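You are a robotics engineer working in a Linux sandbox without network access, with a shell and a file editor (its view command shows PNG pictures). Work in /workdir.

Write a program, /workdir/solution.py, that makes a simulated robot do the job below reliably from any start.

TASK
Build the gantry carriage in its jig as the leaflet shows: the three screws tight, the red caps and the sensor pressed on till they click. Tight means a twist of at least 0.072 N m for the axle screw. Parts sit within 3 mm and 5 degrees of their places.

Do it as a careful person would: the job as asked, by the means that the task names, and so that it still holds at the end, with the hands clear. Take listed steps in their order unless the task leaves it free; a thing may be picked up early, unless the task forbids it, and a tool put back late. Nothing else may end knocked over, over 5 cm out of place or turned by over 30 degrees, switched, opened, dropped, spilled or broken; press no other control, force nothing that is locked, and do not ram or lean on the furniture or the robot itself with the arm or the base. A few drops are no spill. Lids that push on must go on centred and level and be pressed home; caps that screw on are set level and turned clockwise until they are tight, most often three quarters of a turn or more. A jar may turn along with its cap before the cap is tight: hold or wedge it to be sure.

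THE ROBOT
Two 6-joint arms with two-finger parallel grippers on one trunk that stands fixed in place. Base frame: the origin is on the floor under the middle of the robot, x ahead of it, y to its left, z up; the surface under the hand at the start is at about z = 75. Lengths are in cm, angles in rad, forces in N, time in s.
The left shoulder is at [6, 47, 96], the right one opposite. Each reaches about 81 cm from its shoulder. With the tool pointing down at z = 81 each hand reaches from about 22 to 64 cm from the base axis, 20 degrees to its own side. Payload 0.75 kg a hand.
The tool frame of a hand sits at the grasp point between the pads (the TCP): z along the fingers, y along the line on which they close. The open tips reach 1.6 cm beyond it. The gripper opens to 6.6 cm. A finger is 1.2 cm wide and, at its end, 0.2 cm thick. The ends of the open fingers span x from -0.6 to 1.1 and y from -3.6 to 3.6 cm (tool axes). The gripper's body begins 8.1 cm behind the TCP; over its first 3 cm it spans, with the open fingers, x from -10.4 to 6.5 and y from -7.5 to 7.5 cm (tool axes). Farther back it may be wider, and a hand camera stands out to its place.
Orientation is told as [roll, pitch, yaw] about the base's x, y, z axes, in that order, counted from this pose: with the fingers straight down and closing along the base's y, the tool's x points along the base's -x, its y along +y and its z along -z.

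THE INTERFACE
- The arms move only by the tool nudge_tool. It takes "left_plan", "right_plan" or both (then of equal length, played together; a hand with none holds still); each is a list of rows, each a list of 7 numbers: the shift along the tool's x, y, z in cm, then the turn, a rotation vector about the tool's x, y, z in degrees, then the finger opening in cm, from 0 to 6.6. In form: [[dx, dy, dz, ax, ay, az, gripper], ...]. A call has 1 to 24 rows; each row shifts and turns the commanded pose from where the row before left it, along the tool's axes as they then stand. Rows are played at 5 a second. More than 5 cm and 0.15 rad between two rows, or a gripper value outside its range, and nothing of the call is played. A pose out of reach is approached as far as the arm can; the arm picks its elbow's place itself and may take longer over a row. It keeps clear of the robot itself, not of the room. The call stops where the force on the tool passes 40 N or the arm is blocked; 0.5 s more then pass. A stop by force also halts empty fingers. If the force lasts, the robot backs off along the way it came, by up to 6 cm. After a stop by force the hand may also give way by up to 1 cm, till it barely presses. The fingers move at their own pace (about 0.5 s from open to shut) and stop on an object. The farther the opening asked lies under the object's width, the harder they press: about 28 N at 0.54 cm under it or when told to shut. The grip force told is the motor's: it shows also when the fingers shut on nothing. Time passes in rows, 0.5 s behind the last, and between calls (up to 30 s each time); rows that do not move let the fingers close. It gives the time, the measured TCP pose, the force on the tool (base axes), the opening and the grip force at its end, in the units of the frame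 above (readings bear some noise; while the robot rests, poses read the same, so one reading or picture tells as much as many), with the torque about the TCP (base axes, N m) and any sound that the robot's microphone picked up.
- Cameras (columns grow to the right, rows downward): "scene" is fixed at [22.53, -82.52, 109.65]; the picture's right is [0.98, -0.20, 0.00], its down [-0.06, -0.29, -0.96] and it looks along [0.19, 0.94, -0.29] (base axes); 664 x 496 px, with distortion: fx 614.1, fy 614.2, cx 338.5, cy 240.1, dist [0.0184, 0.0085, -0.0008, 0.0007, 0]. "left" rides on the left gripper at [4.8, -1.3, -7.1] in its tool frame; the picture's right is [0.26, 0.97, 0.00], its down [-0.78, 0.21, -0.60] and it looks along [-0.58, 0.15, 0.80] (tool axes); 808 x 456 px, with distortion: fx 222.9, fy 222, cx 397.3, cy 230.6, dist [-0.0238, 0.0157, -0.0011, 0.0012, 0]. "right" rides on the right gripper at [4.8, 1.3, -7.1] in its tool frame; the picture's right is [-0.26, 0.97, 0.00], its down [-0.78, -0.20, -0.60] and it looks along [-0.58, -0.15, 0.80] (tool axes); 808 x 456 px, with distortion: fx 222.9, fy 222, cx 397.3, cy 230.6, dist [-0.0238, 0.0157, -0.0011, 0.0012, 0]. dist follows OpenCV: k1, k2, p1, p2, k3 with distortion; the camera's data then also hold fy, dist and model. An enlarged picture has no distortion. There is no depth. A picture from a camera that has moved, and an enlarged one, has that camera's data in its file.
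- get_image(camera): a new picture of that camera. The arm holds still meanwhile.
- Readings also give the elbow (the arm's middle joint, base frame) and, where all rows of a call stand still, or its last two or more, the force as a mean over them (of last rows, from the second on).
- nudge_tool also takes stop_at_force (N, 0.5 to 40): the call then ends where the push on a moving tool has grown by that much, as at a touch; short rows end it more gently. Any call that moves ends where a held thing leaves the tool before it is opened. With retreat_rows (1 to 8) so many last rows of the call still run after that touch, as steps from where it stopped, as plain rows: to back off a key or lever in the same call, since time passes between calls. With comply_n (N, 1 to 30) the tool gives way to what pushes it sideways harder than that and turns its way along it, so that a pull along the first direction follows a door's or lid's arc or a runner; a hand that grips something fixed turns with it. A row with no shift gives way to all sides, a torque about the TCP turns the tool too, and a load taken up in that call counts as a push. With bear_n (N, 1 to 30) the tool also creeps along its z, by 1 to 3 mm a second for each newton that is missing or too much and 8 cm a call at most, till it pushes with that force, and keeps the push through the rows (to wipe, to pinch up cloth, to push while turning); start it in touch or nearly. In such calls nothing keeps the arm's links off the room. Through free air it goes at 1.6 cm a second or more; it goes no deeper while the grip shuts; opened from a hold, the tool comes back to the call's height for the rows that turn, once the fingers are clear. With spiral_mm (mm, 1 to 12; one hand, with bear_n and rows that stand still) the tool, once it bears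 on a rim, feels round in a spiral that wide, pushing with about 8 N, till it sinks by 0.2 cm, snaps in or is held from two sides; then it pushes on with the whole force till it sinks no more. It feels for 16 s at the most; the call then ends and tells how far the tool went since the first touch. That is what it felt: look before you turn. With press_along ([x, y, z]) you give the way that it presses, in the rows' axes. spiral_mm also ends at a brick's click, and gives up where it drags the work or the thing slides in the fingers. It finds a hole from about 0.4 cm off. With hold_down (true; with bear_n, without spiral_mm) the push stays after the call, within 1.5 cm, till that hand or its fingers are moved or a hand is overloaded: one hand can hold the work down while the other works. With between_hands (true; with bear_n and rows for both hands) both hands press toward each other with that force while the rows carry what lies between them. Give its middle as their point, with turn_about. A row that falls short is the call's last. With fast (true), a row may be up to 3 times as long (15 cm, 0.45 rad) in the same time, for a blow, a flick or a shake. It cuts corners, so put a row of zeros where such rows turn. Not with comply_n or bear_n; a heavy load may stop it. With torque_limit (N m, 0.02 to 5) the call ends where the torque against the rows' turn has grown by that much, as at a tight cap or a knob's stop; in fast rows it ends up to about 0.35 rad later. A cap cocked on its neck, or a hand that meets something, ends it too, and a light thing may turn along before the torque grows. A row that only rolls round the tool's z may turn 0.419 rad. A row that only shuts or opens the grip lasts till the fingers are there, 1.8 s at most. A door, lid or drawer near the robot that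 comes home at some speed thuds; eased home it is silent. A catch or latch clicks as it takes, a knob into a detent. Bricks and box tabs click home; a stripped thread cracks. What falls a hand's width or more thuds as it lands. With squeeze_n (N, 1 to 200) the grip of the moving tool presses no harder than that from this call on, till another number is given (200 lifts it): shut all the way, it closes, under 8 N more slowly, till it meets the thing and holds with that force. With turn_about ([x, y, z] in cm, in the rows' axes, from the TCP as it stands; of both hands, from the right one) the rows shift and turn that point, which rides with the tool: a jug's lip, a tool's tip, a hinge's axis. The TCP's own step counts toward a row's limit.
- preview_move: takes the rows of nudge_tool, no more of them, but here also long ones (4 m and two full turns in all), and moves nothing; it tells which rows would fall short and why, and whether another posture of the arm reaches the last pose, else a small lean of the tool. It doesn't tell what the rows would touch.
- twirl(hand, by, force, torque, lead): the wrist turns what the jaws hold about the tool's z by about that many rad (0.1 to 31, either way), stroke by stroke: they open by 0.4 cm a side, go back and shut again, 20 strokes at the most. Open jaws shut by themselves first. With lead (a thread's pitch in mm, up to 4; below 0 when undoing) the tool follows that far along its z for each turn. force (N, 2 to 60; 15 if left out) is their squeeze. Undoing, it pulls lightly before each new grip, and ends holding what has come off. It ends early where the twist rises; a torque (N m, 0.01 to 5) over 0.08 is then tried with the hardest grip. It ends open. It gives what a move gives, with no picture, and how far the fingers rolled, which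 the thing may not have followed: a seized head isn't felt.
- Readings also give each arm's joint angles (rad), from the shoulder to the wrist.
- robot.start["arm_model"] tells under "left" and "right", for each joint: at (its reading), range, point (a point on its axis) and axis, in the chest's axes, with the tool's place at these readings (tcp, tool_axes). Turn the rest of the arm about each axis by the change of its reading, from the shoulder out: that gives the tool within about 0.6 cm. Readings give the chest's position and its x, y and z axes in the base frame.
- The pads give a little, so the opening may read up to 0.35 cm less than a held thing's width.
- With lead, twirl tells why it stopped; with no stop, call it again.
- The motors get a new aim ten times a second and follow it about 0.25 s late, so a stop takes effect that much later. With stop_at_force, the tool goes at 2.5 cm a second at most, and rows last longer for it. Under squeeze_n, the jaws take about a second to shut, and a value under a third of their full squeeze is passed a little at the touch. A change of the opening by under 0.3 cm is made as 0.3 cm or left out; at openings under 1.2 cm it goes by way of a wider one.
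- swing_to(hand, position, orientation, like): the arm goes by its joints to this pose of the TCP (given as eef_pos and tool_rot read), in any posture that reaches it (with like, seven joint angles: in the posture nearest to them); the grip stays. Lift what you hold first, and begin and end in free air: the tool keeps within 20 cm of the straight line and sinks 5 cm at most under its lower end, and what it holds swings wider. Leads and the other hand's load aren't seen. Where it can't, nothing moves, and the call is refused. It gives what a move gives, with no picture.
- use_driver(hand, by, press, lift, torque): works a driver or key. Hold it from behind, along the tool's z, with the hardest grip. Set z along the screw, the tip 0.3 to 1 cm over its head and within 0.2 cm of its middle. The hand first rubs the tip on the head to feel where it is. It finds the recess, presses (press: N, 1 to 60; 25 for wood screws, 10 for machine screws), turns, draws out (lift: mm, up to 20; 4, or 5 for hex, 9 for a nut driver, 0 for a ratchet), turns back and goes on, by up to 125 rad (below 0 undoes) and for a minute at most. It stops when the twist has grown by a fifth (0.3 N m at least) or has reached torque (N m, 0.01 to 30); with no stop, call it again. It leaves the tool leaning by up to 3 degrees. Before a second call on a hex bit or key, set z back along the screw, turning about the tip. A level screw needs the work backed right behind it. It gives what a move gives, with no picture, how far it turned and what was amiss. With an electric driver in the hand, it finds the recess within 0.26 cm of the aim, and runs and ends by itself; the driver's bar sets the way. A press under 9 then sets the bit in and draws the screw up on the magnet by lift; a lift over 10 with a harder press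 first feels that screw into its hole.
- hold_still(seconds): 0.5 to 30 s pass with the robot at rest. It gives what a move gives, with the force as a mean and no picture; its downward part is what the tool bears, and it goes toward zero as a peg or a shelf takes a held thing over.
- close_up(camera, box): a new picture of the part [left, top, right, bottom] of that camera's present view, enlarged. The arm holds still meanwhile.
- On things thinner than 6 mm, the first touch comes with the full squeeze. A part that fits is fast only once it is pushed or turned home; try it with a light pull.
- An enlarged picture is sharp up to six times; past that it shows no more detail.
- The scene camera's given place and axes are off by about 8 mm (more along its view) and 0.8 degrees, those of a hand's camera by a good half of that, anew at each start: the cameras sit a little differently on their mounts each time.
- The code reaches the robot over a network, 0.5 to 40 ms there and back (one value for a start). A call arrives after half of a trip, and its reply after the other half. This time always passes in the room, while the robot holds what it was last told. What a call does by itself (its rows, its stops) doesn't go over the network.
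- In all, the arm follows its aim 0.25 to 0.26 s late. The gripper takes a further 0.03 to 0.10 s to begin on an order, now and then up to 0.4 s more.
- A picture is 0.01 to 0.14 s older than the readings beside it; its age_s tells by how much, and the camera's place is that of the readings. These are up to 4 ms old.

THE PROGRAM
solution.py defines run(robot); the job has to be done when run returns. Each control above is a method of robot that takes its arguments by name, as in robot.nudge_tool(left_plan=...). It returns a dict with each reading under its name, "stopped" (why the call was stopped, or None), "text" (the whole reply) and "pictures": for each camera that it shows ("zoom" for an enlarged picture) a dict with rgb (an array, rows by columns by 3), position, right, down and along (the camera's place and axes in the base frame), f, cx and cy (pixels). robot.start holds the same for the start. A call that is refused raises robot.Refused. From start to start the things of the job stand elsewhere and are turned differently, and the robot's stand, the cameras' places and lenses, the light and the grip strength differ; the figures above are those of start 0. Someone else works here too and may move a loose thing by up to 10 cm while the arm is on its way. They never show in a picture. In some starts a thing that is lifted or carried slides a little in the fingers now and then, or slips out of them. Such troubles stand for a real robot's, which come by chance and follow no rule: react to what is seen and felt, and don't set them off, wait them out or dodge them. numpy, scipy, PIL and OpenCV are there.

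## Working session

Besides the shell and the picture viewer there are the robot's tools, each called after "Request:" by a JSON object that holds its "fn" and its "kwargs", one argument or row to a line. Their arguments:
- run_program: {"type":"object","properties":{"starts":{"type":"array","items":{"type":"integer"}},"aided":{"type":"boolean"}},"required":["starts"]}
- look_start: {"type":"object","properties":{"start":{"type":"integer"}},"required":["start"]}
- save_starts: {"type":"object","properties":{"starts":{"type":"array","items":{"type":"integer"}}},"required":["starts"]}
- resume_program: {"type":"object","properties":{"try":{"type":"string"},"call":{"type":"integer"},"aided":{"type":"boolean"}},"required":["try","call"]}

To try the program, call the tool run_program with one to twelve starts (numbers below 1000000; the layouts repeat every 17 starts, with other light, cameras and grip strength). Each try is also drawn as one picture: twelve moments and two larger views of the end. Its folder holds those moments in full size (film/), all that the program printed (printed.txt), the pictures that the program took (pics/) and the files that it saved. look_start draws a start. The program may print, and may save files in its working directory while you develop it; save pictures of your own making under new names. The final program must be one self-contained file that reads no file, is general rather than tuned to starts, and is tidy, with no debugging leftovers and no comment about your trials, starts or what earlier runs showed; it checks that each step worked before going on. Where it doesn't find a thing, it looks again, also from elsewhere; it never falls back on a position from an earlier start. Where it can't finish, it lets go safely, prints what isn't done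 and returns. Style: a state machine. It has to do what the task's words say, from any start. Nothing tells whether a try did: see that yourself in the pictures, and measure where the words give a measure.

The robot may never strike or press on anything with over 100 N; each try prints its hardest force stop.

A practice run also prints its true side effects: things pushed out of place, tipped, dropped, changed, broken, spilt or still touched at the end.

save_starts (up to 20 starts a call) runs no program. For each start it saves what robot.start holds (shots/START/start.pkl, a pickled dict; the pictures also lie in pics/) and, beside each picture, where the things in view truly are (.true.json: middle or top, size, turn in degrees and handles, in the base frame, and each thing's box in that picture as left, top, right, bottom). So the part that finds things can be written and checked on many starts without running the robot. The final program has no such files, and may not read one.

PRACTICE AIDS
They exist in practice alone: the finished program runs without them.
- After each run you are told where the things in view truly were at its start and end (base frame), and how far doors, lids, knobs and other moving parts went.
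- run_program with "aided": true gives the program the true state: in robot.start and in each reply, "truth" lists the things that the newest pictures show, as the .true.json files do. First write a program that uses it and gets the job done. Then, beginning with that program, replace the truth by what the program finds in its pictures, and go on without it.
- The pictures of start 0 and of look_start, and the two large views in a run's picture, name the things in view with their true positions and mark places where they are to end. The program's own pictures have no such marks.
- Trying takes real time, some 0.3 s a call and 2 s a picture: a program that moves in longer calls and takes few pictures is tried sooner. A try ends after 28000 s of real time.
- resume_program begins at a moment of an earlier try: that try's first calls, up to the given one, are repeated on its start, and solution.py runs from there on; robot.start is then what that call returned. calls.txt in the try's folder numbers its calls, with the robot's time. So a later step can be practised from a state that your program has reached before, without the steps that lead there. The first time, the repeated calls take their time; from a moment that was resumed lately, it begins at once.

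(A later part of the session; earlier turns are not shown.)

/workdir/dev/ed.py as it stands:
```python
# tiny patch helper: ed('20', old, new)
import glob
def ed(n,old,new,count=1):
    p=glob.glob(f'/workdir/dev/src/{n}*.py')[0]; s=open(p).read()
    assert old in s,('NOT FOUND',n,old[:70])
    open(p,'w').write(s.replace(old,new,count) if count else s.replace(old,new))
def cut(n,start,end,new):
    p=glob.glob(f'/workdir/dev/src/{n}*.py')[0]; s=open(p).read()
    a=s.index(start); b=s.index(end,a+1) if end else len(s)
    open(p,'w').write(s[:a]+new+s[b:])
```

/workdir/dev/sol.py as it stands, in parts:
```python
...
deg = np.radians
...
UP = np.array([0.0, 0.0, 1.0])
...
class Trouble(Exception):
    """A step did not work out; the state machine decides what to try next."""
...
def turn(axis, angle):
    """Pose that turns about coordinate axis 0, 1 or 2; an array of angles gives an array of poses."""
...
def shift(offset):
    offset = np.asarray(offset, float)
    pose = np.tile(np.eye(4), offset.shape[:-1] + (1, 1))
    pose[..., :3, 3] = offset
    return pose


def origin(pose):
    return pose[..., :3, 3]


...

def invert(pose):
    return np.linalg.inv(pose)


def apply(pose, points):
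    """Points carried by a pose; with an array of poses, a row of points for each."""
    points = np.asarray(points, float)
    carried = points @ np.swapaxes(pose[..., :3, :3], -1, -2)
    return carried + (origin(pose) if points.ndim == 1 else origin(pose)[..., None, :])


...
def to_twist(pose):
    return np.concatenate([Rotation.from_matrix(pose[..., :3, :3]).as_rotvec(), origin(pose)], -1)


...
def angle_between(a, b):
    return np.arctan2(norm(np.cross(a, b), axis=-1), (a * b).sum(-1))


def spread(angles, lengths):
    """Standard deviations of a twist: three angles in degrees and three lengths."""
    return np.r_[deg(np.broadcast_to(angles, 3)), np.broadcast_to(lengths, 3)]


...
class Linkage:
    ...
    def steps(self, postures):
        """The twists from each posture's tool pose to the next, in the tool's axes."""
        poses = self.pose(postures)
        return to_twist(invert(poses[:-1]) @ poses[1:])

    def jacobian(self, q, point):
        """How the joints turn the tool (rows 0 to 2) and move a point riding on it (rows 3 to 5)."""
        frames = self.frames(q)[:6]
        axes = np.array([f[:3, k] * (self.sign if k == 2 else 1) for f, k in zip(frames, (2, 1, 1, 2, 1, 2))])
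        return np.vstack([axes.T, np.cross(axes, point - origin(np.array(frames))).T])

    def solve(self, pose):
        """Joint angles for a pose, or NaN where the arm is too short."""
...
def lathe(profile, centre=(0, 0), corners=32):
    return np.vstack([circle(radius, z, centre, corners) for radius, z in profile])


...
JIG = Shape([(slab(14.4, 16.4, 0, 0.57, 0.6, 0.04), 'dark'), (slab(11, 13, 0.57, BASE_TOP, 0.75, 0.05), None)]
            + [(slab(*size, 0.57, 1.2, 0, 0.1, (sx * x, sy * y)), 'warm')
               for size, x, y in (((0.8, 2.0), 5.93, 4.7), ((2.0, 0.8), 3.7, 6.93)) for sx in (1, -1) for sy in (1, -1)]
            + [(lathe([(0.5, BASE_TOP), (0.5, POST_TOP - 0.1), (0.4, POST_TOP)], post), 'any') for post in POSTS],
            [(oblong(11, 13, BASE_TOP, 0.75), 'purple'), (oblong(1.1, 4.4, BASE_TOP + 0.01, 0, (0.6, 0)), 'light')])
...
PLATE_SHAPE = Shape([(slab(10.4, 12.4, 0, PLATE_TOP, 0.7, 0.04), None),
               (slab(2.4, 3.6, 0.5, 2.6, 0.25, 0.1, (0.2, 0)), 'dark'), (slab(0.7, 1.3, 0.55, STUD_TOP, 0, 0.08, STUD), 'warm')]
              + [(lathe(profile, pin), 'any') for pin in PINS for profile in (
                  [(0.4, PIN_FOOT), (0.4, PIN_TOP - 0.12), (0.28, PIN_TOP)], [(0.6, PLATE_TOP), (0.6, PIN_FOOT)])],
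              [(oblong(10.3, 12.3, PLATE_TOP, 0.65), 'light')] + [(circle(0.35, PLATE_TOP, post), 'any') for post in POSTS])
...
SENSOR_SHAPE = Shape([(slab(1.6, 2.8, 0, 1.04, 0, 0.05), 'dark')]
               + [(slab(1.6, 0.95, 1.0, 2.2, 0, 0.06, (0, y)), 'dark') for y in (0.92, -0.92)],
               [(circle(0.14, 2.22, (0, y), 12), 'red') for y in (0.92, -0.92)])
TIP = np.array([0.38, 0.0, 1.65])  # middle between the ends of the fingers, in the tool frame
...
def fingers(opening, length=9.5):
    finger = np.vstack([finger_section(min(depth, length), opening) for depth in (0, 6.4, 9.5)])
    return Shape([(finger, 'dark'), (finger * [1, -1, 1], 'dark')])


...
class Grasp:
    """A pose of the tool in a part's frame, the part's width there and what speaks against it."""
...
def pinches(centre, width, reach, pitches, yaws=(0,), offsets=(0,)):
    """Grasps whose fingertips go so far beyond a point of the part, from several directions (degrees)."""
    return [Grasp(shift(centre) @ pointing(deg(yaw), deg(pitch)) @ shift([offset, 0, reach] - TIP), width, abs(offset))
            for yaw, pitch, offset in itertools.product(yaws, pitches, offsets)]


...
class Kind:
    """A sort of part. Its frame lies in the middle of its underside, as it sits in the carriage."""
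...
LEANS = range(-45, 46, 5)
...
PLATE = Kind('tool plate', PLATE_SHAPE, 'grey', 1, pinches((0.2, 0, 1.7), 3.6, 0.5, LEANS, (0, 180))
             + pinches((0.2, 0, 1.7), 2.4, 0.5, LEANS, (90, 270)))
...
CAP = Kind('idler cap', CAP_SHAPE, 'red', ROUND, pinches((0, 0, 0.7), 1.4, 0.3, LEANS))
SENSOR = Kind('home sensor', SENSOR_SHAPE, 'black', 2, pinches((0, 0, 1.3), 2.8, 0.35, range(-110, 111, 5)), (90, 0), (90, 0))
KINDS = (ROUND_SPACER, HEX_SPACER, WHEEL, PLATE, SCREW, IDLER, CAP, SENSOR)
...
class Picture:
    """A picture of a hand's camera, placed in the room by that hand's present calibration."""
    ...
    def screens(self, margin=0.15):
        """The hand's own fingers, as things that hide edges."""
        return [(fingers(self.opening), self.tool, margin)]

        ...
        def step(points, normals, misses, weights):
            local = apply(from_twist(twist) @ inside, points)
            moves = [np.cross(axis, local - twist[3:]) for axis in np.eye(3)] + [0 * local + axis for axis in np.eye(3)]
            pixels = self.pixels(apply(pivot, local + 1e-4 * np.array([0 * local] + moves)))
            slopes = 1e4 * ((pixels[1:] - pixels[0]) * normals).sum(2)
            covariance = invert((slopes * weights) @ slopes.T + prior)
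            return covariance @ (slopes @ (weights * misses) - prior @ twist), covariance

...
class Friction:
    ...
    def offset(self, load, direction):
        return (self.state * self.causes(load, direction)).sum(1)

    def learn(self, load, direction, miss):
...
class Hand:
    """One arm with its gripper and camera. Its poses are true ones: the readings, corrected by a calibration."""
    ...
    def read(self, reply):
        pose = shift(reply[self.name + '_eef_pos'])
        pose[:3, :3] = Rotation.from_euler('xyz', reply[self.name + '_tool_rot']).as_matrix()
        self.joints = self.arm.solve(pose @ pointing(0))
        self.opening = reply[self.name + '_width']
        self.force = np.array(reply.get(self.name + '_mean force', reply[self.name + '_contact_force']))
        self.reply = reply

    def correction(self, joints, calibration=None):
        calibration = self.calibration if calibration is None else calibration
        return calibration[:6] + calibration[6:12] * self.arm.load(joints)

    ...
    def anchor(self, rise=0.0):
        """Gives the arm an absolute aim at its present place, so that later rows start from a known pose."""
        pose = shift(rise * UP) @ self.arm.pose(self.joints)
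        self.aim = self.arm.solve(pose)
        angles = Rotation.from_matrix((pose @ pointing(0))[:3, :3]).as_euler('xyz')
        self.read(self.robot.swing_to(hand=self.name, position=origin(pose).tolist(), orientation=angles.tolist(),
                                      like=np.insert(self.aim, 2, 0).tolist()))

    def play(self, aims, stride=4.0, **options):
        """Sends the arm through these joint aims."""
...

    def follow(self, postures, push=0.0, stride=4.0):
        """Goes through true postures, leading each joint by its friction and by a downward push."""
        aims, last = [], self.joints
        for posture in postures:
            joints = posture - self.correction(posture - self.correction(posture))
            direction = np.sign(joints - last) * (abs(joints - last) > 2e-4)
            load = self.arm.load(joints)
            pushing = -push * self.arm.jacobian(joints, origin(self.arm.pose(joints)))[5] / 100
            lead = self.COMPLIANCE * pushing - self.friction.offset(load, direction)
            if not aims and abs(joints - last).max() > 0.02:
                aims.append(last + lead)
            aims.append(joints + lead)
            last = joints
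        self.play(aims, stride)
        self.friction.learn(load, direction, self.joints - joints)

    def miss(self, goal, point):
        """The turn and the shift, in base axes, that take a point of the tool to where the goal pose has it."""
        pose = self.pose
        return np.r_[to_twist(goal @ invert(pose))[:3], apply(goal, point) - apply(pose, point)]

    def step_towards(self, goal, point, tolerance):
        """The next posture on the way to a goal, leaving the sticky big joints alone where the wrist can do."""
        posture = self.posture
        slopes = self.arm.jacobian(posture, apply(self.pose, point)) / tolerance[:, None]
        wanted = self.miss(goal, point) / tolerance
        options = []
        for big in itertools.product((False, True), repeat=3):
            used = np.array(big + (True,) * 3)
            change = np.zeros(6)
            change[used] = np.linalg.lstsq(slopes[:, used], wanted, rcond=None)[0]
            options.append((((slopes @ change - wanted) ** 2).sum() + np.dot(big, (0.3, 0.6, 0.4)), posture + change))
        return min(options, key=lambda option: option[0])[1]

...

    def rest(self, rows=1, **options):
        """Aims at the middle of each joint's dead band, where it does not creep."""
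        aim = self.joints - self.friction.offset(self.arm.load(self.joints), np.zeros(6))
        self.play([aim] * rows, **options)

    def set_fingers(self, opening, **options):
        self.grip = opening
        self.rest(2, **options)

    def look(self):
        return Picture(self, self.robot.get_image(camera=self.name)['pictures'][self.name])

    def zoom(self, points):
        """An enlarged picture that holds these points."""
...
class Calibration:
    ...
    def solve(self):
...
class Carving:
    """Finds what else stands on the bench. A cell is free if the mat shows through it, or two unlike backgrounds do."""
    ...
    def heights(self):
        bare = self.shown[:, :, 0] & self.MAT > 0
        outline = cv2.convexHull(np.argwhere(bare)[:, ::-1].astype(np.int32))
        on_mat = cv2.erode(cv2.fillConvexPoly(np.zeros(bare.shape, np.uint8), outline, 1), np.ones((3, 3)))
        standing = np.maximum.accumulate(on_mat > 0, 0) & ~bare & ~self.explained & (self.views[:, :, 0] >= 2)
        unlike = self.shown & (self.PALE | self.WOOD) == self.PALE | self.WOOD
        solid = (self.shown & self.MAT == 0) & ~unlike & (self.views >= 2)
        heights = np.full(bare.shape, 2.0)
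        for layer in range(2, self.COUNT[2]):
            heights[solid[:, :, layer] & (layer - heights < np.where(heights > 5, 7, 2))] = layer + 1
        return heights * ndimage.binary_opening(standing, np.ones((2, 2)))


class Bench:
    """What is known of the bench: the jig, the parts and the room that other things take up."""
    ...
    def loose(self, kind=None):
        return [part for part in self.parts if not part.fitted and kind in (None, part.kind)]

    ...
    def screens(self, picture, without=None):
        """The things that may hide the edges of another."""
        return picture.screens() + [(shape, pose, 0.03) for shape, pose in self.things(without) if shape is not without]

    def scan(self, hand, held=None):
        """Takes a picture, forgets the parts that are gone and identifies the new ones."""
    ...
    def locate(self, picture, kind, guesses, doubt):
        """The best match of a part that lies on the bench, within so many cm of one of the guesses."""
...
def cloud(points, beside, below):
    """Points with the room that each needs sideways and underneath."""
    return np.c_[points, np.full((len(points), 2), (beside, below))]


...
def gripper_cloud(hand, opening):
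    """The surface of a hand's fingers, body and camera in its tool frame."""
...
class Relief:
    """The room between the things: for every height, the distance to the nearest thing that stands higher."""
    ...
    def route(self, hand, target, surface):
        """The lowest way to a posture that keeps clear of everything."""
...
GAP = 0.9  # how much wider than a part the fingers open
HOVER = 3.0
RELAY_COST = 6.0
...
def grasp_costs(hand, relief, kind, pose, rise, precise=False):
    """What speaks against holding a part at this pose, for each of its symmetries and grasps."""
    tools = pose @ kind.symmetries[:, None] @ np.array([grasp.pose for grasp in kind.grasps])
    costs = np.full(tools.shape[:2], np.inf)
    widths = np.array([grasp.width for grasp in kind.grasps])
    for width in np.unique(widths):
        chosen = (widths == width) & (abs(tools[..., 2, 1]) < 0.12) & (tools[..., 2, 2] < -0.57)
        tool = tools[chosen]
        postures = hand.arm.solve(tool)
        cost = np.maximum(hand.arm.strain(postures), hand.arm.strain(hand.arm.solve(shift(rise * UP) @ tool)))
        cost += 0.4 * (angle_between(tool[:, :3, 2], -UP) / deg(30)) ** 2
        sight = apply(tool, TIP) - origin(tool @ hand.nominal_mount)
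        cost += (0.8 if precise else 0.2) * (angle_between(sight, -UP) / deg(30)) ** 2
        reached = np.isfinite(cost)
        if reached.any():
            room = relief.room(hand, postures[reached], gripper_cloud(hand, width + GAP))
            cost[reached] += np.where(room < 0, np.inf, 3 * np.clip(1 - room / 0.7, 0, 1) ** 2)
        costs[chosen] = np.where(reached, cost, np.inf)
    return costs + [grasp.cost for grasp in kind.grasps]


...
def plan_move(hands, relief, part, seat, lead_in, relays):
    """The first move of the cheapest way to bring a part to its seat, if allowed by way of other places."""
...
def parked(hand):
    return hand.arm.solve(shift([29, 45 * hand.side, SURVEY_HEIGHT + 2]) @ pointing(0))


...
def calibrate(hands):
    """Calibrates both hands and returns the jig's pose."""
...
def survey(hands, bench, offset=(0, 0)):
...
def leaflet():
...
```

View /workdir/v/a.png

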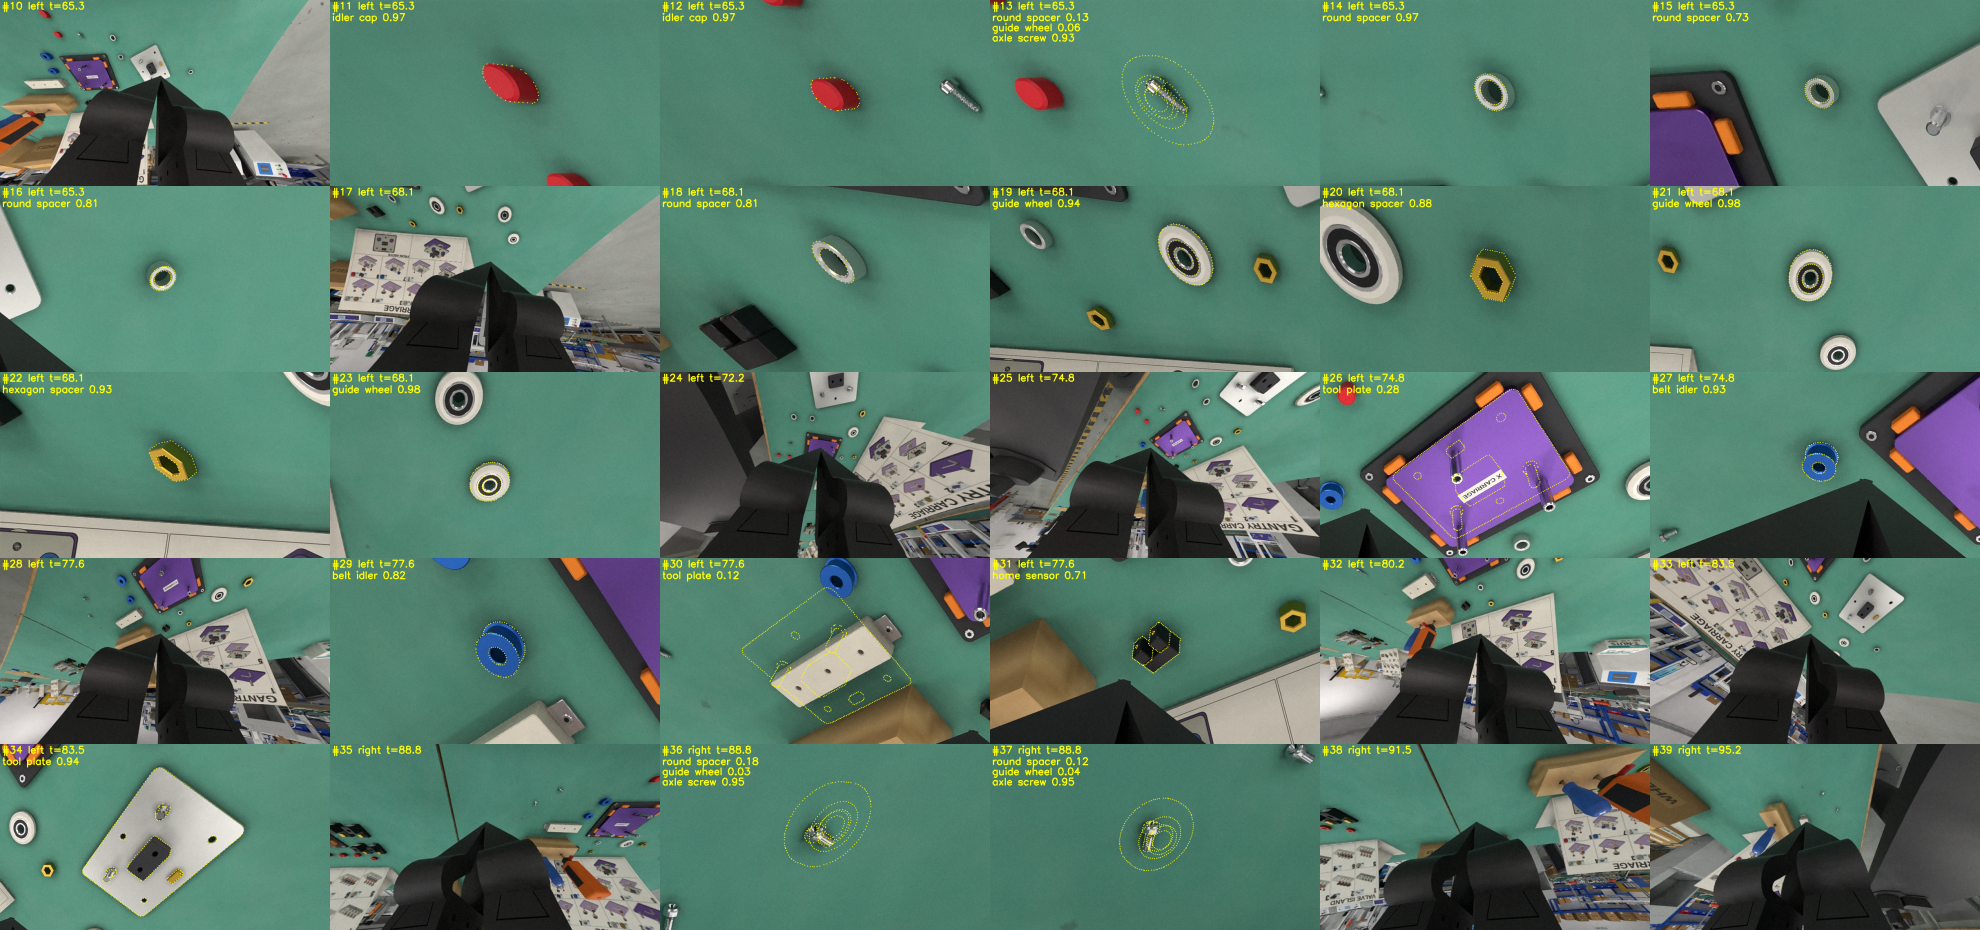

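```bash
cd /workdir && python3 - <<'EOF'
import sys; sys.path.insert(0,'/workdir/dev')
from ed import *
ed('60',"""        return heights * ndimage.binary_opening(standing, np.ones((2, 2)))
""","""        standing = ndimage.binary_opening(standing, np.ones((2, 2)))
        rows = np.indices(bare.shape)[0]
        behind_front = rows - np.maximum.accumulate(rows * ~standing, 0)
        wooden = ndimage.binary_dilation(standing & (self.shown[:, :, 0] & self.WOOD > 0), iterations=2)
        return standing * np.where(wooden, heights, np.minimum(heights, 1.5 + 1.5 * behind_front))  # the leaflet leans back
""")
ed('25',"""SENSOR = Kind('home sensor', SENSOR_SHAPE, 'black', 2, pinches((0, 0, 1.3), 2.8, 0.35, range(-110, 111, 5)), (90, 0), (90, 0))""",
"""SENSOR = Kind('home sensor', SENSOR_SHAPE, 'black', 2, pinches((0, 0, 1.2), 2.8, 0.35, range(-120, 121, 10))
              + [Grasp(shift([0, y, 1.1]) @ turn(1, deg(side)) @ grasp.pose, 2.2, 0.5) for y in (-0.85, 0.85)
                 for side in (-90, 90) for grasp in pinches((0, 0, 0), 2.2, 0.3, LEANS, (90, 270))], (90, 0), (90, 0))""")
ed('70',"(widths == width) & (abs(tools[..., 2, 1]) < 0.12) &","(widths == width) & (abs(tools[..., 2, 1]) < 0.52) &")
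ed('70',"""        cost += 0.4 * (angle_between(tool[:, :3, 2], -UP) / deg(30)) ** 2
""","""        cost += 0.4 * (angle_between(tool[:, :3, 2], -UP) / deg(30)) ** 2 + 30 * tool[:, 2, 1] ** 2
""")
cut('40',"    def follow(","    def miss(",'''    def follow(self, postures, push=None, stride=3.5):
        """Goes through true postures, leading each joint by its friction. In touch, give the downward push."""
        aims, last = [], self.joints
        for posture in postures:
            joints = posture - self.correction(posture - self.correction(posture))
            direction = np.sign(joints - last) * (abs(joints - last) > 2e-4)
            load = self.arm.load(joints)
            pushing = -(push or 0) * self.arm.jacobian(joints, origin(self.arm.pose(joints)))[5] / 100
            lead = self.COMPLIANCE * pushing - self.friction.offset(load, direction)
            if not aims and abs(joints - last).max() > 0.02:
                aims.append(last + lead)
            aims.append(joints + lead)
            last = joints
        self.play(aims, stride)
        if push is None:
            self.friction.learn(load, direction, self.joints - joints)

''')
cut('40',"    def step_towards(","    def rest(",'''    def step_towards(self, goal, point=TIP, across=0.04, height=0.1, push=None):
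        """One step towards a goal, leaving the sticky big joints alone where the wrist can do."""
        posture, tolerance = self.posture, spread(1.0, (across, across, height))
        slopes = self.arm.jacobian(posture, apply(self.pose, point)) / tolerance[:, None]
        wanted = self.miss(goal, point) / tolerance
        options = []
        for big in itertools.product((False, True), repeat=3):
            used = np.array(big + (True,) * 3)
            change = np.zeros(6)
            change[used] = np.linalg.lstsq(slopes[:, used], wanted, rcond=None)[0]
            options.append((((slopes @ change - wanted) ** 2).sum() + np.dot(big, (0.3, 0.6, 0.4)), posture + change))
        self.follow([min(options, key=lambda option: option[0])[1]], push)
        print('      step', 10 * self.miss(goal, point)[3:], np.degrees(self.miss(goal, point)[:3]), push, self.force)  # DEV

    def settle(self, goal, point=TIP, across=0.04, height=0.1, tries=10):
        """Brings a point of the tool to where the goal pose has it, within these tolerances if it can."""
        for _ in range(tries):
            if (abs(self.miss(goal, point)) < spread(1.2, (across, across, height))).all():
                return
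            self.step_towards(goal, point, across, height)

    def rise(self, height):
        """Goes straight up, as far as the arm allows."""
        postures = self.arm.solve(lifted(self.pose, np.linspace(0, height, 5)[1:]))
        self.follow(postures[np.isfinite(postures).all(1)], push=0)

''')
ed('40',"""        self.grip = opening
        self.rest(2, **options)
""","""        self.rest()
        self.grip = opening
        self.play([self.aim], **options)
""")
ed('10',"""def invert(pose):""","""def lifted(pose, height):
    return shift(np.multiply.outer(height, UP)) @ pose


def invert(pose):""")
ed('70',"hand.arm.solve(shift(rise * UP) @ tool)","hand.arm.solve(lifted(tool, rise))")
ed('40',"pose = shift(rise * UP) @ self.arm.pose(self.joints)","pose = lifted(self.arm.pose(self.joints), rise)")
EOF
cat > dev/src/90_assembly.py <<'EOF'
# ---------------------------------------------------------------------------------- state machine

class State(Enum):
    PREPARE = auto()
    NEXT_STEP = auto()
    SEARCH = auto()
    PLAN = auto()
    APPROACH = auto()
    PICK = auto()
    SET_DOWN = auto()
    FIT = auto()
    INSPECT = auto()
    FINISH = auto()
    DONE = auto()


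class Assembly:
    """Each state has a method of its name, which does its work, checks it and returns the next state."""

    def __init__(self, robot):
        self.hands = [Hand(robot, 'left'), Hand(robot, 'right')]
        self.steps = list(leaflet())
        self.state = State.PREPARE
        self.bench = self.step = self.move = self.in_hand = None
        self.searches = 0

    def advance(self):
        self.state = getattr(self, self.state.name.lower())()

    @property
    def hand(self):
        return self.move.hand

    @property
    def part(self):
        return self.move.part

    @property
    def support(self):
        """The shape and pose of what the present step's part goes onto."""
        if self.step.on_plate:
            return PLATE_SHAPE, next(part.pose for part in self.bench.parts if part.kind is PLATE)
        return JIG, self.bench.jig

    def travel(self, hand, posture):
        """Takes a hand to a posture, with the other one out of its way."""
        for other in self.hands:
            if other is not hand and abs(other.posture - parked(other)).max() > 0.1:
                self.go(other, parked(other))
        self.go(hand, posture)

    def go(self, hand, posture):
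        held = self.part if self.in_hand is not None and hand is self.hand else None
        surface = gripper_cloud(hand, max(hand.grip, hand.opening))
        if held:
            points = held.kind.shape.points
            surface = np.vstack([surface, cloud(apply(self.in_hand, points[::1 + len(points) // 60]), 0.3, 0.3)])
        hand.follow(Relief(self.bench, held).route(hand, posture, surface))
        hand.rest()

    def sight_support(self):
        """Where the support is as seen from here."""
        picture = self.hand.look()
        shape, pose = self.support
        if self.in_hand is not None:
            self.part.pose = self.hand.pose @ self.in_hand
        match = picture.match(shape, pose, spread(0.5, 0.6), self.bench.screens(picture, shape), reach=6, slide=12)
        print('    support %.2f' % match.score, 10 * origin(invert(pose) @ match.pose), np.degrees(to_twist(invert(pose) @ match.pose)[:3]))  # DEV
        if match.score < 0.6:
            raise Trouble('the carriage cannot be made out')
        return match.pose

    def sight_held(self):
        """Measures how the part sits between the fingers."""
        hand, kind = self.hand, self.part.kind
        picture = hand.zoom(apply(hand.pose @ self.in_hand, kind.middle + 1.5 * (kind.shape.points - kind.middle)))
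        pivot = picture.tool @ shift(TIP)
        scale = picture.focal[0] / 10
        match = picture.match(kind.shape, picture.tool @ self.in_hand, spread(1.5, (0.2, 0.05, 0.15)), picture.screens(0.08),
                              pivot, reach=int(0.1 * scale) + 3, slide=int(0.3 * scale))
        print('    held %.2f' % match.score, 10 * (origin(invert(picture.tool) @ match.pose) - origin(self.in_hand)), np.degrees(to_twist(invert(picture.tool) @ match.pose @ invert(self.in_hand))[:3]))  # DEV
        if match.score < 0.5:
            raise Trouble(f'the {kind.name} does not sit between the fingers')
        self.in_hand = invert(picture.tool) @ match.pose

    def let_go(self):
        self.part.pose = self.hand.pose @ self.in_hand
        self.hand.set_fingers(self.move.grasp.width + GAP)
        self.in_hand = None

    def prepare(self):
        self.bench = Bench(calibrate(self.hands).jig)
        survey(self.hands, self.bench)
        print('parts', [len(self.bench.loose(kind)) for kind in KINDS])  # DEV
        return State.NEXT_STEP

    def next_step(self):
        if not self.steps:
            return State.FINISH
        self.step, self.searches = self.steps[0], 0
        return State.PLAN

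    def search(self):
        self.searches += 1
        if self.searches > 2:
            return State.FINISH
        for hand in self.hands:
            self.travel(hand, parked(hand))
        survey(self.hands, self.bench, 4 * np.array([np.cos(2.4 * self.searches), np.sin(2.4 * self.searches)]))
        return State.PLAN

    def plan(self):
        seat = self.support[1] @ self.step.place
        for relays in (False, True):
            moves = [plan_move(self.hands, Relief(self.bench, part), part, seat, self.step.lead_in, relays)
                     for part in self.bench.loose(self.step.kind)]
            self.move = min(moves, key=lambda move: move.cost, default=None)
            if moves and self.move.cost < (np.inf if relays else RELAY_COST + 2):
                print('    move', self.hand.name, self.move.final, '%.1f' % self.move.cost, origin(self.move.source), origin(self.move.target), 'tilts', [round(np.degrees(angle_between((p @ self.move.grasp.pose)[:3, 2], -UP))) for p in (self.move.source, self.move.target)])  # DEV
                return State.APPROACH
        return State.SEARCH

    def approach(self):
        hand, part, move = self.hand, self.part, self.move
        hand.grip = move.grasp.width + GAP
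        self.travel(hand, hand.arm.solve(lifted(move.source @ move.grasp.pose, HOVER)))
        self.bench.scan(hand)
        if part not in self.bench.parts:
            return State.PLAN
        picture = hand.zoom(part.middle + lathe([(part.kind.radius + 0.8, z) for z in (-0.8, 0.8)]))
        match = self.bench.locate(picture, part.kind, [part.pose], 1.0)
        print('    located %.2f' % match.score, 10 * (origin(match.pose) - origin(part.pose)))  # DEV
        if match.score < 0.55:
            self.bench.parts.remove(part)
            self.bench.scan(hand)
            return State.PLAN
        move.source, part.pose = match.pose @ invert(part.pose) @ move.source, match.pose
        return State.PICK

    def pick(self):
        hand, move = self.hand, self.move
        tool = move.source @ move.grasp.pose
        hand.step_towards(lifted(tool, 1.8))
        hand.settle(lifted(tool, 1.1), across=0.1, height=0.3)
        hand.step_towards(lifted(tool, 0.5))
        hand.settle(tool, across=0.08, height=0.08, tries=3)
        hand.set_fingers(0.0)
        print('    gripped', hand.opening, 10 * hand.miss(tool, TIP)[3:])  # DEV
        if not -0.45 < hand.opening - move.grasp.width < 0.15:
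            raise Trouble(f'the {self.part.kind.name} was not gripped')
        self.in_hand = invert(hand.pose) @ move.source
        self.in_hand[1, 3] = invert(move.grasp.pose)[1, 3]
        hand.rise(HOVER)
        return State.FIT if move.final else State.SET_DOWN

    def set_down(self):
        hand, target = self.hand, self.move.target
        self.travel(hand, hand.arm.solve(lifted(target @ invert(self.in_hand), HOVER)))
        self.sight_held()
        tool = target @ invert(self.in_hand)
        for rise in (1.5, 0.6, 0.2, -0.1):
            hand.step_towards(lifted(tool, rise), push=0)
        self.let_go()
        hand.rise(HOVER)
        return State.PLAN

    def fit(self):
        hand, lead_in = self.hand, self.step.lead_in
        place = invert(self.support[1]) @ self.move.target
        self.travel(hand, hand.arm.solve(lifted(self.move.target @ invert(self.in_hand), lead_in + 1.5)))
        self.sight_held()
        for rise in (0.7, 0.3):
            seat = self.sight_support() @ place
            tool, point = seat @ invert(self.in_hand), origin(self.in_hand)
            hand.settle(lifted(tool, lead_in + rise), point, across=0.1 * rise, height=0.12)
            hand.rest()
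        for rise in np.r_[lead_in, lead_in - 0.3, np.arange(lead_in - 0.6, 0.2, -0.6), 0.05]:
            hand.step_towards(lifted(tool, rise), point, push=0)
            if hand.miss(lifted(tool, rise), point)[5] < -0.4:
                raise Trouble('blocked')
        hand.rest()  # DEV
        self.sight_held()  # DEV
        print('    seated offset', 10 * origin(invert(self.sight_support() @ self.step.place) @ hand.pose @ self.in_hand))  # DEV
        self.let_go()
        hand.rise(lead_in + 1.5)
        return State.INSPECT

    def inspect(self):
        hand, part = self.hand, self.part
        hand.rest()
        part.pose = self.support[1] @ self.step.place
        seat = self.sight_support() @ self.step.place
        picture = hand.zoom(apply(seat, part.kind.middle + 1.5 * (part.kind.shape.points - part.kind.middle)))
        match = picture.match(part.kind.shape, seat, spread((1, 1, 5), (0.1, 0.1, 0.5)), picture.screens(), reach=14)
        print('    inspected %.2f' % match.score, 10 * origin(invert(seat) @ match.pose), np.degrees(to_twist(invert(seat) @ match.pose)[:3]))  # DEV
        part.fitted = True
        self.steps.pop(0)
        return State.NEXT_STEP

    def finish(self):
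        for hand in self.hands:
            self.travel(hand, parked(hand))
        return State.DONE


def run(robot):
    assembly = Assembly(robot)
    while assembly.state is not State.DONE:
        assembly.advance()
EOF
cat > dev/build.py <<'EOF'
import glob,sys
s=''.join(open(f).read() for f in sorted(glob.glob('/workdir/dev/src/*.py'))).rstrip()+'\n'
open('/workdir/dev/sol.py','w').write(s)
if 'final' in sys.argv:
    open('/workdir/solution.py','w').write(''.join(l for l in s.splitlines(True) if not l.rstrip().endswith('# DEV')))
EOF
cat > dev/dbg.py <<'EOF'
# development helpers (not part of the final program)
import sys,pickle,time,io,copy,traceback,zlib,builtins; sys.path.insert(0,'/workdir/dev')
import sol
from sol import *
np.set_printoptions(precision=2,suppress=True,linewidth=220)
LOG=[]; TEXT=[]
def log(*a):
    f=io.StringIO(); builtins.print(*a,file=f); TEXT.append(f.getvalue())
sol.print=log
_init=Picture.__init__
def init(self,hand,data):
    _init(self,hand,data)
    if data is not hand.lens:
        d=dict(data); d['rgb']=cv2.imencode('.png',d['rgb'],[cv2.IMWRITE_PNG_COMPRESSION,1])[1]
        self.index=len(LOG); LOG.append(dict(hand=hand.name,joints=hand.joints,opening=hand.opening,data=d,cal=hand.calibration,fits=[],time=hand.reply['time_s']))
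        log('      pic #%d'%self.index)
Picture.__init__=init
NAMES={id(k.shape):k.name for k in KINDS}; NAMES[id(JIG)]='jig'
def note(self,name,m):
    if hasattr(self,'index'): LOG[self.index]['fits'].append((name,m.pose,m.score))
    return m
_match=Picture.match; _ms=Picture.match_screw
Picture.match=lambda self,shape,*a,**k: note(self,NAMES.get(id(shape),'fingers'),_match(self,shape,*a,**k))
Picture.match_screw=lambda self,*a,**k: note(self,'axle screw',_ms(self,*a,**k))
class Proxy:
    def __init__(s,robot,calls=0): s.robot=robot; s.calls=calls; s.start=robot.start; s.Refused=robot.Refused; s.time=0
    def __getattr__(s,name):
        def f(**k):
            s.calls+=1; r=getattr(s.robot,name)(**k); s.time=r.get('time_s',s.time)
            if 'sound' in r['text'].lower() or 'click' in r['text'].lower() or r['stopped']: log('      !!',s.calls,r['stopped'],[l for l in r['text'].splitlines() if 'sound' in l.lower() or 'click' in l.lower()])
            return r
        return f
class P(pickle.Pickler):
    def persistent_id(s,o):
        if isinstance(o,Proxy): return 'robot'
        if isinstance(o,Kind): return 'K'+o.name
        if isinstance(o,Carving) and False: return None
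class U(pickle.Unpickler):
    def persistent_load(s,i): return s.proxy if i=='robot' else next(k for k in KINDS if k.name==i[1:])
def dump(A):
    for h in A.hands: h.reply={k:v for k,v in h.reply.items() if k!='pictures'}; h.lens['rgb']=np.zeros_like(h.lens['rgb'])
    c=A.bench.carving; cells=c.cells; c.cells=None
    f=io.BytesIO(); P(f).dump(A); c.cells=cells; return zlib.compress(f.getvalue(),1)
def load(run,call,proxy=None):
    u=U(io.BytesIO(zlib.decompress(pickle.load(open(f'/workdir/runs/{run}/marks.pkl','rb'))[call]))); u.proxy=proxy; A=u.load()
    A.bench.carving.cells=Carving(A.bench.level).cells; return A
def drive(robot,resume=None,until=lambda A:False,extra=None):
    R=Proxy(robot,resume[1] if resume else 0); marks={}; A=load(*resume,R) if resume else Assembly(R)
    if resume:
        for h in A.hands: h.reply['time_s']=0
    try:
        while A.state is not State.DONE and not until(A):
            if A.bench: marks[R.calls]=dump(A)
            log(A.state.name,'call',R.calls,'t',R.time,A.step.name if A.step and A.state.name=='PLAN' else '')
            A.advance()
        if extra: marks[R.calls]=dump(A); log('EXTRA call',R.calls); extra(A)
    except Exception: log(traceback.format_exc()[-700:])
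    finally:
        open('log.txt','w').write(''.join(TEXT)); pickle.dump(marks,open('marks.pkl','wb'))
        start=dict(robot.start)
        if resume: start=pickle.load(open(f'/workdir/runs/{resume[0]}/data.pkl','rb'))['start']
        pickle.dump(dict(pics=LOG,start=start,**(dict(parts=[(p.kind.name,p.pose) for p in A.bench.parts],jig=A.bench.jig,heights=A.bench.carving.heights()) if A.bench else dict(jig=None))),open('data.pkl','wb'))
        print('left',len(A.steps),A.state.name,'calls',R.calls,'cpu',round(time.process_time()),'|',TEXT[-1].strip()[-150:])
EOF
cat > solution.py <<'EOF'
import sys; sys.path.insert(0,'/workdir/dev')
from dbg import *
def run(robot): drive(robot,until=lambda A:len(A.steps)<=9)
EOF
sed -i "s/^    for P,d in D\['riddles'\].*//" dev/t5.py; python3 dev/build.py && python3 dev/t7.py 015_start22 | cut -c1-130 | grep -E "screw|sensor|hex"
```

```text
  hexagon spacer left  1   0.6 [54. 29.] tilt 15 view 14 q6 -1.0 | tilt 15 view 14 q6 -0.6  z9 z5 0.2s
  hexagon spacer left  1   3.4 [60. 12.] tilt 15 view 14 q6 -2.7 | tilt 15 view 14 q6 -0.6  z9 z9 0.1s
  axle screw     left  1   inf [32. 15.] tilt 171 view 161 q6 -1.7 | tilt 110 view 83 q6  nan  3.8s
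  axle screw     left  1   inf [ 34. -16.] tilt 171 view 161 q6  nan | tilt 110 view 83 q6  nan  2.5s
  axle screw     left  1   inf [ 39. -23.] tilt 171 view 161 q6  nan | tilt 110 view 83 q6  nan  1.3s
  home sensor    left  1   inf [59.  2.] tilt 150 view 172 q6  nan | tilt 120 view 93 q6  nan  0.9s
```

Request:
{"fn": "run_program", "kwargs": {
  "starts": [0]
}}

```text
start 0: the program ran to its end; ended at 247 s after 258 calls; force stops 0; side effects: gc upper3 is still touched; picture: runs/016_start0/film.png
truly, at the start (base frame, cm): round spacer middle [55.0, -5.9, 75.5], turned -25.0 degrees; round spacer middle [23.6, 1.4, 75.5], turned 62.0 degrees; hexagon spacer middle [45.6, 23.1, 75.5], turned 127.0 degrees; round spacer middle [52.0, 10.8, 75.5], turned 9.0 degrees; round spacer middle [37.6, 21.7, 75.5], turned -128.0 degrees; hexagon spacer middle [37.7, 13.6, 75.5], turned -111.0 degrees; guide wheel middle [56.5, -0.2, 75.5], turned 72.0 degrees; guide wheel middle [54.5, 32.7, 75.5], turned 161.0 degrees; guide wheel middle [34.5, 42.1, 75.5], turned 52.0 degrees; tool plate middle [28.4, 22.1, 76.6], turned -91.0 degrees; belt idler middle [32.5, -26.4, 75.7], turned -123.0 degrees; belt idler middle [36.9, -11.9, 75.7], turned 161.0 degrees; axle screw middle [49.8, -12.3, 75.3], turned -17.0 degrees; axle screw middle [31.9, -10.8, 75.3], turned 104.0 degrees; axle screw middle [27.5, -23.8, 75.3], turned -41.0 degrees; idler cap middle [46.5, 17.0, 75.5], turned 5.0 degrees
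truly, at the end (base frame, cm): round spacer middle [55.0, -5.9, 75.5], turned -25.0 degrees; round spacer middle [43.2, -3.3, 76.9], turned -83.0 degrees; hexagon spacer middle [45.6, 23.1, 75.5], turned 127.0 degrees; round spacer middle [52.0, 10.8, 75.5], turned 9.0 degrees; round spacer middle [43.2, 5.0, 76.9], turned 75.0 degrees; hexagon spacer middle [36.0, 0.8, 79.4], turned 30.0 degrees; guide wheel middle [56.5, -0.2, 75.5], turned 72.0 degrees; guide wheel middle [54.5, 32.7, 75.5], turned 161.0 degrees; guide wheel middle [34.5, 42.1, 75.5], turned 52.0 degrees; tool plate middle [28.4, 22.1, 76.6], turned -91.0 degrees; belt idler middle [32.5, -26.4, 75.7], turned -123.0 degrees; belt idler middle [36.9, -11.9, 75.7], turned 161.0 degrees; axle screw middle [49.8, -12.3, 75.3], turned -17.0 degrees; axle screw middle [31.9, -10.8, 75.3], turned 104.0 degrees; axle screw middle [27.5, -23.8, 75.3], turned -41.0 degrees; idler cap middle [46.5, 17.0, 75.5], turned 5.0 degrees
left 16 FIT calls 258 cpu 14 |             ~~~~~~~~~~~~~~~~~~~~~~~~~~~~~~~~~~~~~~^^
  File "/workdir/dev/sol.py", line 1375, in fit
    raise Trouble('blocked')
sol.Trouble: blocked
```

```bash
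cd /workdir && grep -n "" runs/016_start0/log.txt | sed -n '/NEXT_STEP/,$p' | cut -d: -f2- | awk 'NR<52 || NR>105' | cut -c1-120
```

```text
NEXT_STEP call 114 t 113.2 
PLAN call 114 t 113.2 lower round spacer on the rear left post
    move left True 0.9 [37.51 21.55 75.19] [43.06  4.95 76.48] tilts [10, 10]
APPROACH call 114 t 113.2 
      pic #48
      pic #49
    located 1.00 [0.13 1.1  0.96]
PICK call 118 t 117.8 
      step [-1.51  1.08 -0.81] [-0.03  0.44  0.36] None [ 0.3 -0.2  2.5]
      step [-0.15 -0.02  0.72] [-0.46  0.05  0.37] None [-0.1 -0.1  2.4]
      step [-0.26  0.02  0.29] [-0.46 -0.03  0.12] None [ 0.8 -0.2  2.3]
      step [ 1.6  -0.89  0.42] [-0.12  0.36 -0.08] None [ 3.2 -2.2 -0.4]
      step [-0.14 -0.15  0.46] [0.18 0.79 0.2 ] None [-0.2 -0.8 -0.9]
    gripped 1.49 [ 0.33 -0.69  0.44]
FIT call 126 t 124.9 
      pic #50
    held 0.71 [ 0.14  0.04 -0.2 ] [-0.27 -0.04 -0.14]
      pic #51
    support 0.95 [ 1.08 -0.11  1.02] [ 0.18 -0.17 -0.05]
      step [ 0.63 -2.75 -0.4 ] [-0.2  -0.43 -0.42] None [-3.4  7.6  1.8]
      step [-0.91 -0.59 -0.79] [ 0.31 -0.02 -0.25] None [-2.5  2.9 -0.7]
      step [ 0.04  0.41 -0.7 ] [ 0.45 -0.16  0.35] None [ 1.4 -1.2 -0.9]
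      pic #52
    support 0.95 [ 0.94 -0.25  0.84] [ 0.23 -0.04  0.02]
      step [-0.97  1.28 -3.35] [0.75 0.02 0.29] None [-1.   1.7  2.1]
      step [ 1.23 -1.58  1.17] [-0.05 -0.61 -0.03] None [-5.8  6.1  0.8]
      step [0.22 0.37 0.4 ] [ 0.43 -0.32  0.02] None [-4.9  5.8  0.3]
      step [-0.19  0.59  0.69] [ 0.44 -0.26  0.14] None [ 4.7 -5.2  0.4]
      step [0.01 0.47 0.6 ] [0.13 0.1  0.07] None [ 2.4 -2.8  0.7]
      step [-0.28 -0.28  0.82] [-0.05  0.09  0.16] None [ 0.9 -0.6 -1. ]
      step [-0.53  0.36 -2.41] [ 0.16  0.21 -0.16] 0 [ 1.2 -2.6  1.8]
      step [ 0.36 -0.31  0.23] [-0.22 -0.1   0.14] 0 [-4.4  5.1  1.9]
      step [-0.07 -0.25 -0.22] [ 0.1   0.23 -0.18] 0 [ 3.2 -4.   0.4]
      step [-0.29 -0.36 -0.22] [-0.03  0.21  0.02] 0 [-3.7  3.5  1.2]
      step [-0.08  0.61 -0.94] [ 0.16  0.04 -0.07] 0 [-2.9  4.4  2.5]
      step [-0.63  0.26 -1.74] [-0.05  0.15  0.  ] 0 [-1.5  1.2  2.1]
      step [ 0.34 -0.64  0.2 ] [-0.36 -0.19 -0.32] 0 [-5.5  8.1  1.9]
      step [-0.62  0.27 -0.47] [-0.02  0.26 -0.24] 0 [ 3.8 -5.3  2.1]
      pic #53
    held 0.62 [-0.14  0.04 -0.01] [-0.12 -0.75 -0.31]
      pic #54
    support 0.87 [ 1.2  -0.51  0.84] [-0.03  0.24  0.05]
    seated offset [ 0.21 -0.35  1.34]
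INSPECT call 156 t 149.2 
      pic #55
    support 0.92 [ 1.27 -0.31  0.8 ] [0.16 0.03 0.03]
      pic #56
    inspected 0.68 [ 0.21 -0.24  1.39] [-0.04 -0.29  0.52]
NEXT_STEP call 159 t 149.9 
PLAN call 159 t 149.9 lower round spacer on the rear right post
    move right True 1.2 [23.43  1.52 75.09] [43.01 -3.45 76.48] tilts [20, 20]
    located 0.60 [0.39 2.43 1.65]
PICK call 218 t 213.1 
      step [ 2.27 -0.32  0.65] [-0.41 -0.22  0.16] None [-4.9  4.5  2.2]
      step [ 0.54 -0.2   0.46] [-0.49  0.22 -0.04] None [-5.   4.5  2.6]
      step [-2.83  2.11 -2.73] [0.39 1.05 0.13] None [0.7 0.2 1.8]
      step [-0.29  0.39 -2.22] [-0.19  0.49  0.12] None [1.9 0.1 2.2]
      step [ 0.21 -0.41 -1.12] [-0.12  0.41  0.25] None [ 2.  -3.1  1.7]
      step [0.49 0.6  0.4 ] [0.24 0.43 0.18] None [ 2.9 -3.5  0.3]
    gripped 1.62 [0.82 0.07 0.28]
FIT call 227 t 221.2 
      pic #70
    held 0.73 [-0.6  -0.41  0.91] [ 2.79 -2.01  0.98]
      pic #71
    support 0.94 [ 1.14 -0.45  0.72] [-0.32  0.46 -0.06]
      step [-2.82  0.39 -1.75] [ 0.35  0.92 -0.42] None [ 2.4 -3.2  0.8]
      step [ 0.62  1.25 -0.19] [0.55 0.39 0.37] None [-1.5  1.1  2.5]
      step [ 0.91 -0.83  1.52] [-0.13  0.02 -0.04] None [ 0.1  0.5 -0.2]
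      step [-1.26  0.92 -2.  ] [ 0.04  0.36 -0.02] None [-0.6  0.5  0.7]
      step [0.94 0.08 1.76] [ 0.27  0.1  -0.18] None [ 1.6 -3.8  0.1]
      step [ 1.74 -2.25  1.19] [-0.52 -0.15  0.3 ] None [-4.2  4.6 -1.4]
      step [ 0.05 -0.95  0.74] [-0.19  0.12 -0.36] None [-1.6  3.1  0.6]
      step [0.35 0.92 0.14] [ 0.38  0.16 -0.02] None [-2.7  2.4 -0.1]
      step [ 0.06 -0.93  0.53] [-0.13  0.13 -0.24] None [-2.5  2.6  0.8]
      step [-1.13  0.58  0.26] [ 0.26  0.43 -0.04] None [-1.2  1.   0.8]
      pic #72
    support 0.94 [ 1.35 -0.47  0.49] [-0.34  0.49 -0.04]
      step [ 0.06  0.42 -0.64] [ 0.13  0.17 -0.06] None [-0.9  1.4  1.4]
      step [ 0.39  0.11 -0.33] [0.08 0.12 0.07] None [ 0.1 -0.4  0.7]
      step [-0.95  0.41 -0.34] [ 0.12  0.5  -0.1 ] None [ 1.  -2.4  0.5]
      step [ 0.48  0.19 -0.23] [ 0.02  0.11 -0.05] None [ 0.4 -0.8  0. ]
      step [-0.42  0.42 -0.54] [ 0.13  0.39 -0.13] None [ 1.3 -1.8 -0.7]
      step [-0.9  -1.1   0.33] [-0.27  0.43 -0.02] None [ 1.5 -1.9 -0.1]
      step [ 1.26  0.22 -0.34] [ 0.09 -0.16 -0.08] None [-2.1  2.1  0.8]
      step [ 0.39  0.43 -0.55] [ 0.14  0.06 -0.03] None [-0.5 -0.9  0.1]
      step [-0.17 -1.1   0.43] [-0.27  0.21 -0.36] None [0.8 0.3 0. ]
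      step [-1.18  0.78 -0.08] [ 0.35  0.57 -0.01] None [ 3.3 -4.9  0.6]
      step [ 0.58 -0.32 -0.72] [-0.04  0.06 -0.03] 0 [-0.6  1.3  2.3]
      step [ 0.59 -0.67  0.41] [-0.26 -0.12 -0.22] 0 [-4.6  3.6  1.9]
      step [ 0.49 -0.66  0.6 ] [-0.26 -0.22 -0.25] 0 [-4.1  4.5  3. ]
      step [ 0.43 -0.14 -4.01] [-0.16  0.01 -0.03] 0 [-2.9  4.7  7.7]
Traceback (most recent call last):
  File "/workdir/dev/dbg.py", line 55, in drive
    A.advance()
    ~~~~~~~~~^^
  File "/workdir/dev/sol.py", line 1223, in advance
    self.state = getattr(self, self.state.name.lower())()
                 ~~~~~~~~~~~~~~~~~~~~~~~~~~~~~~~~~~~~~~^^
  File "/workdir/dev/sol.py", line 1375, in fit
    raise Trouble('blocked')
sol.Trouble: blocked
```

```bash
cd /workdir && python3 dev/off.py 016_start0 "49,50,52,53,55,56,69,70,72" 3 660 0.8
```

```text
(no output)
```

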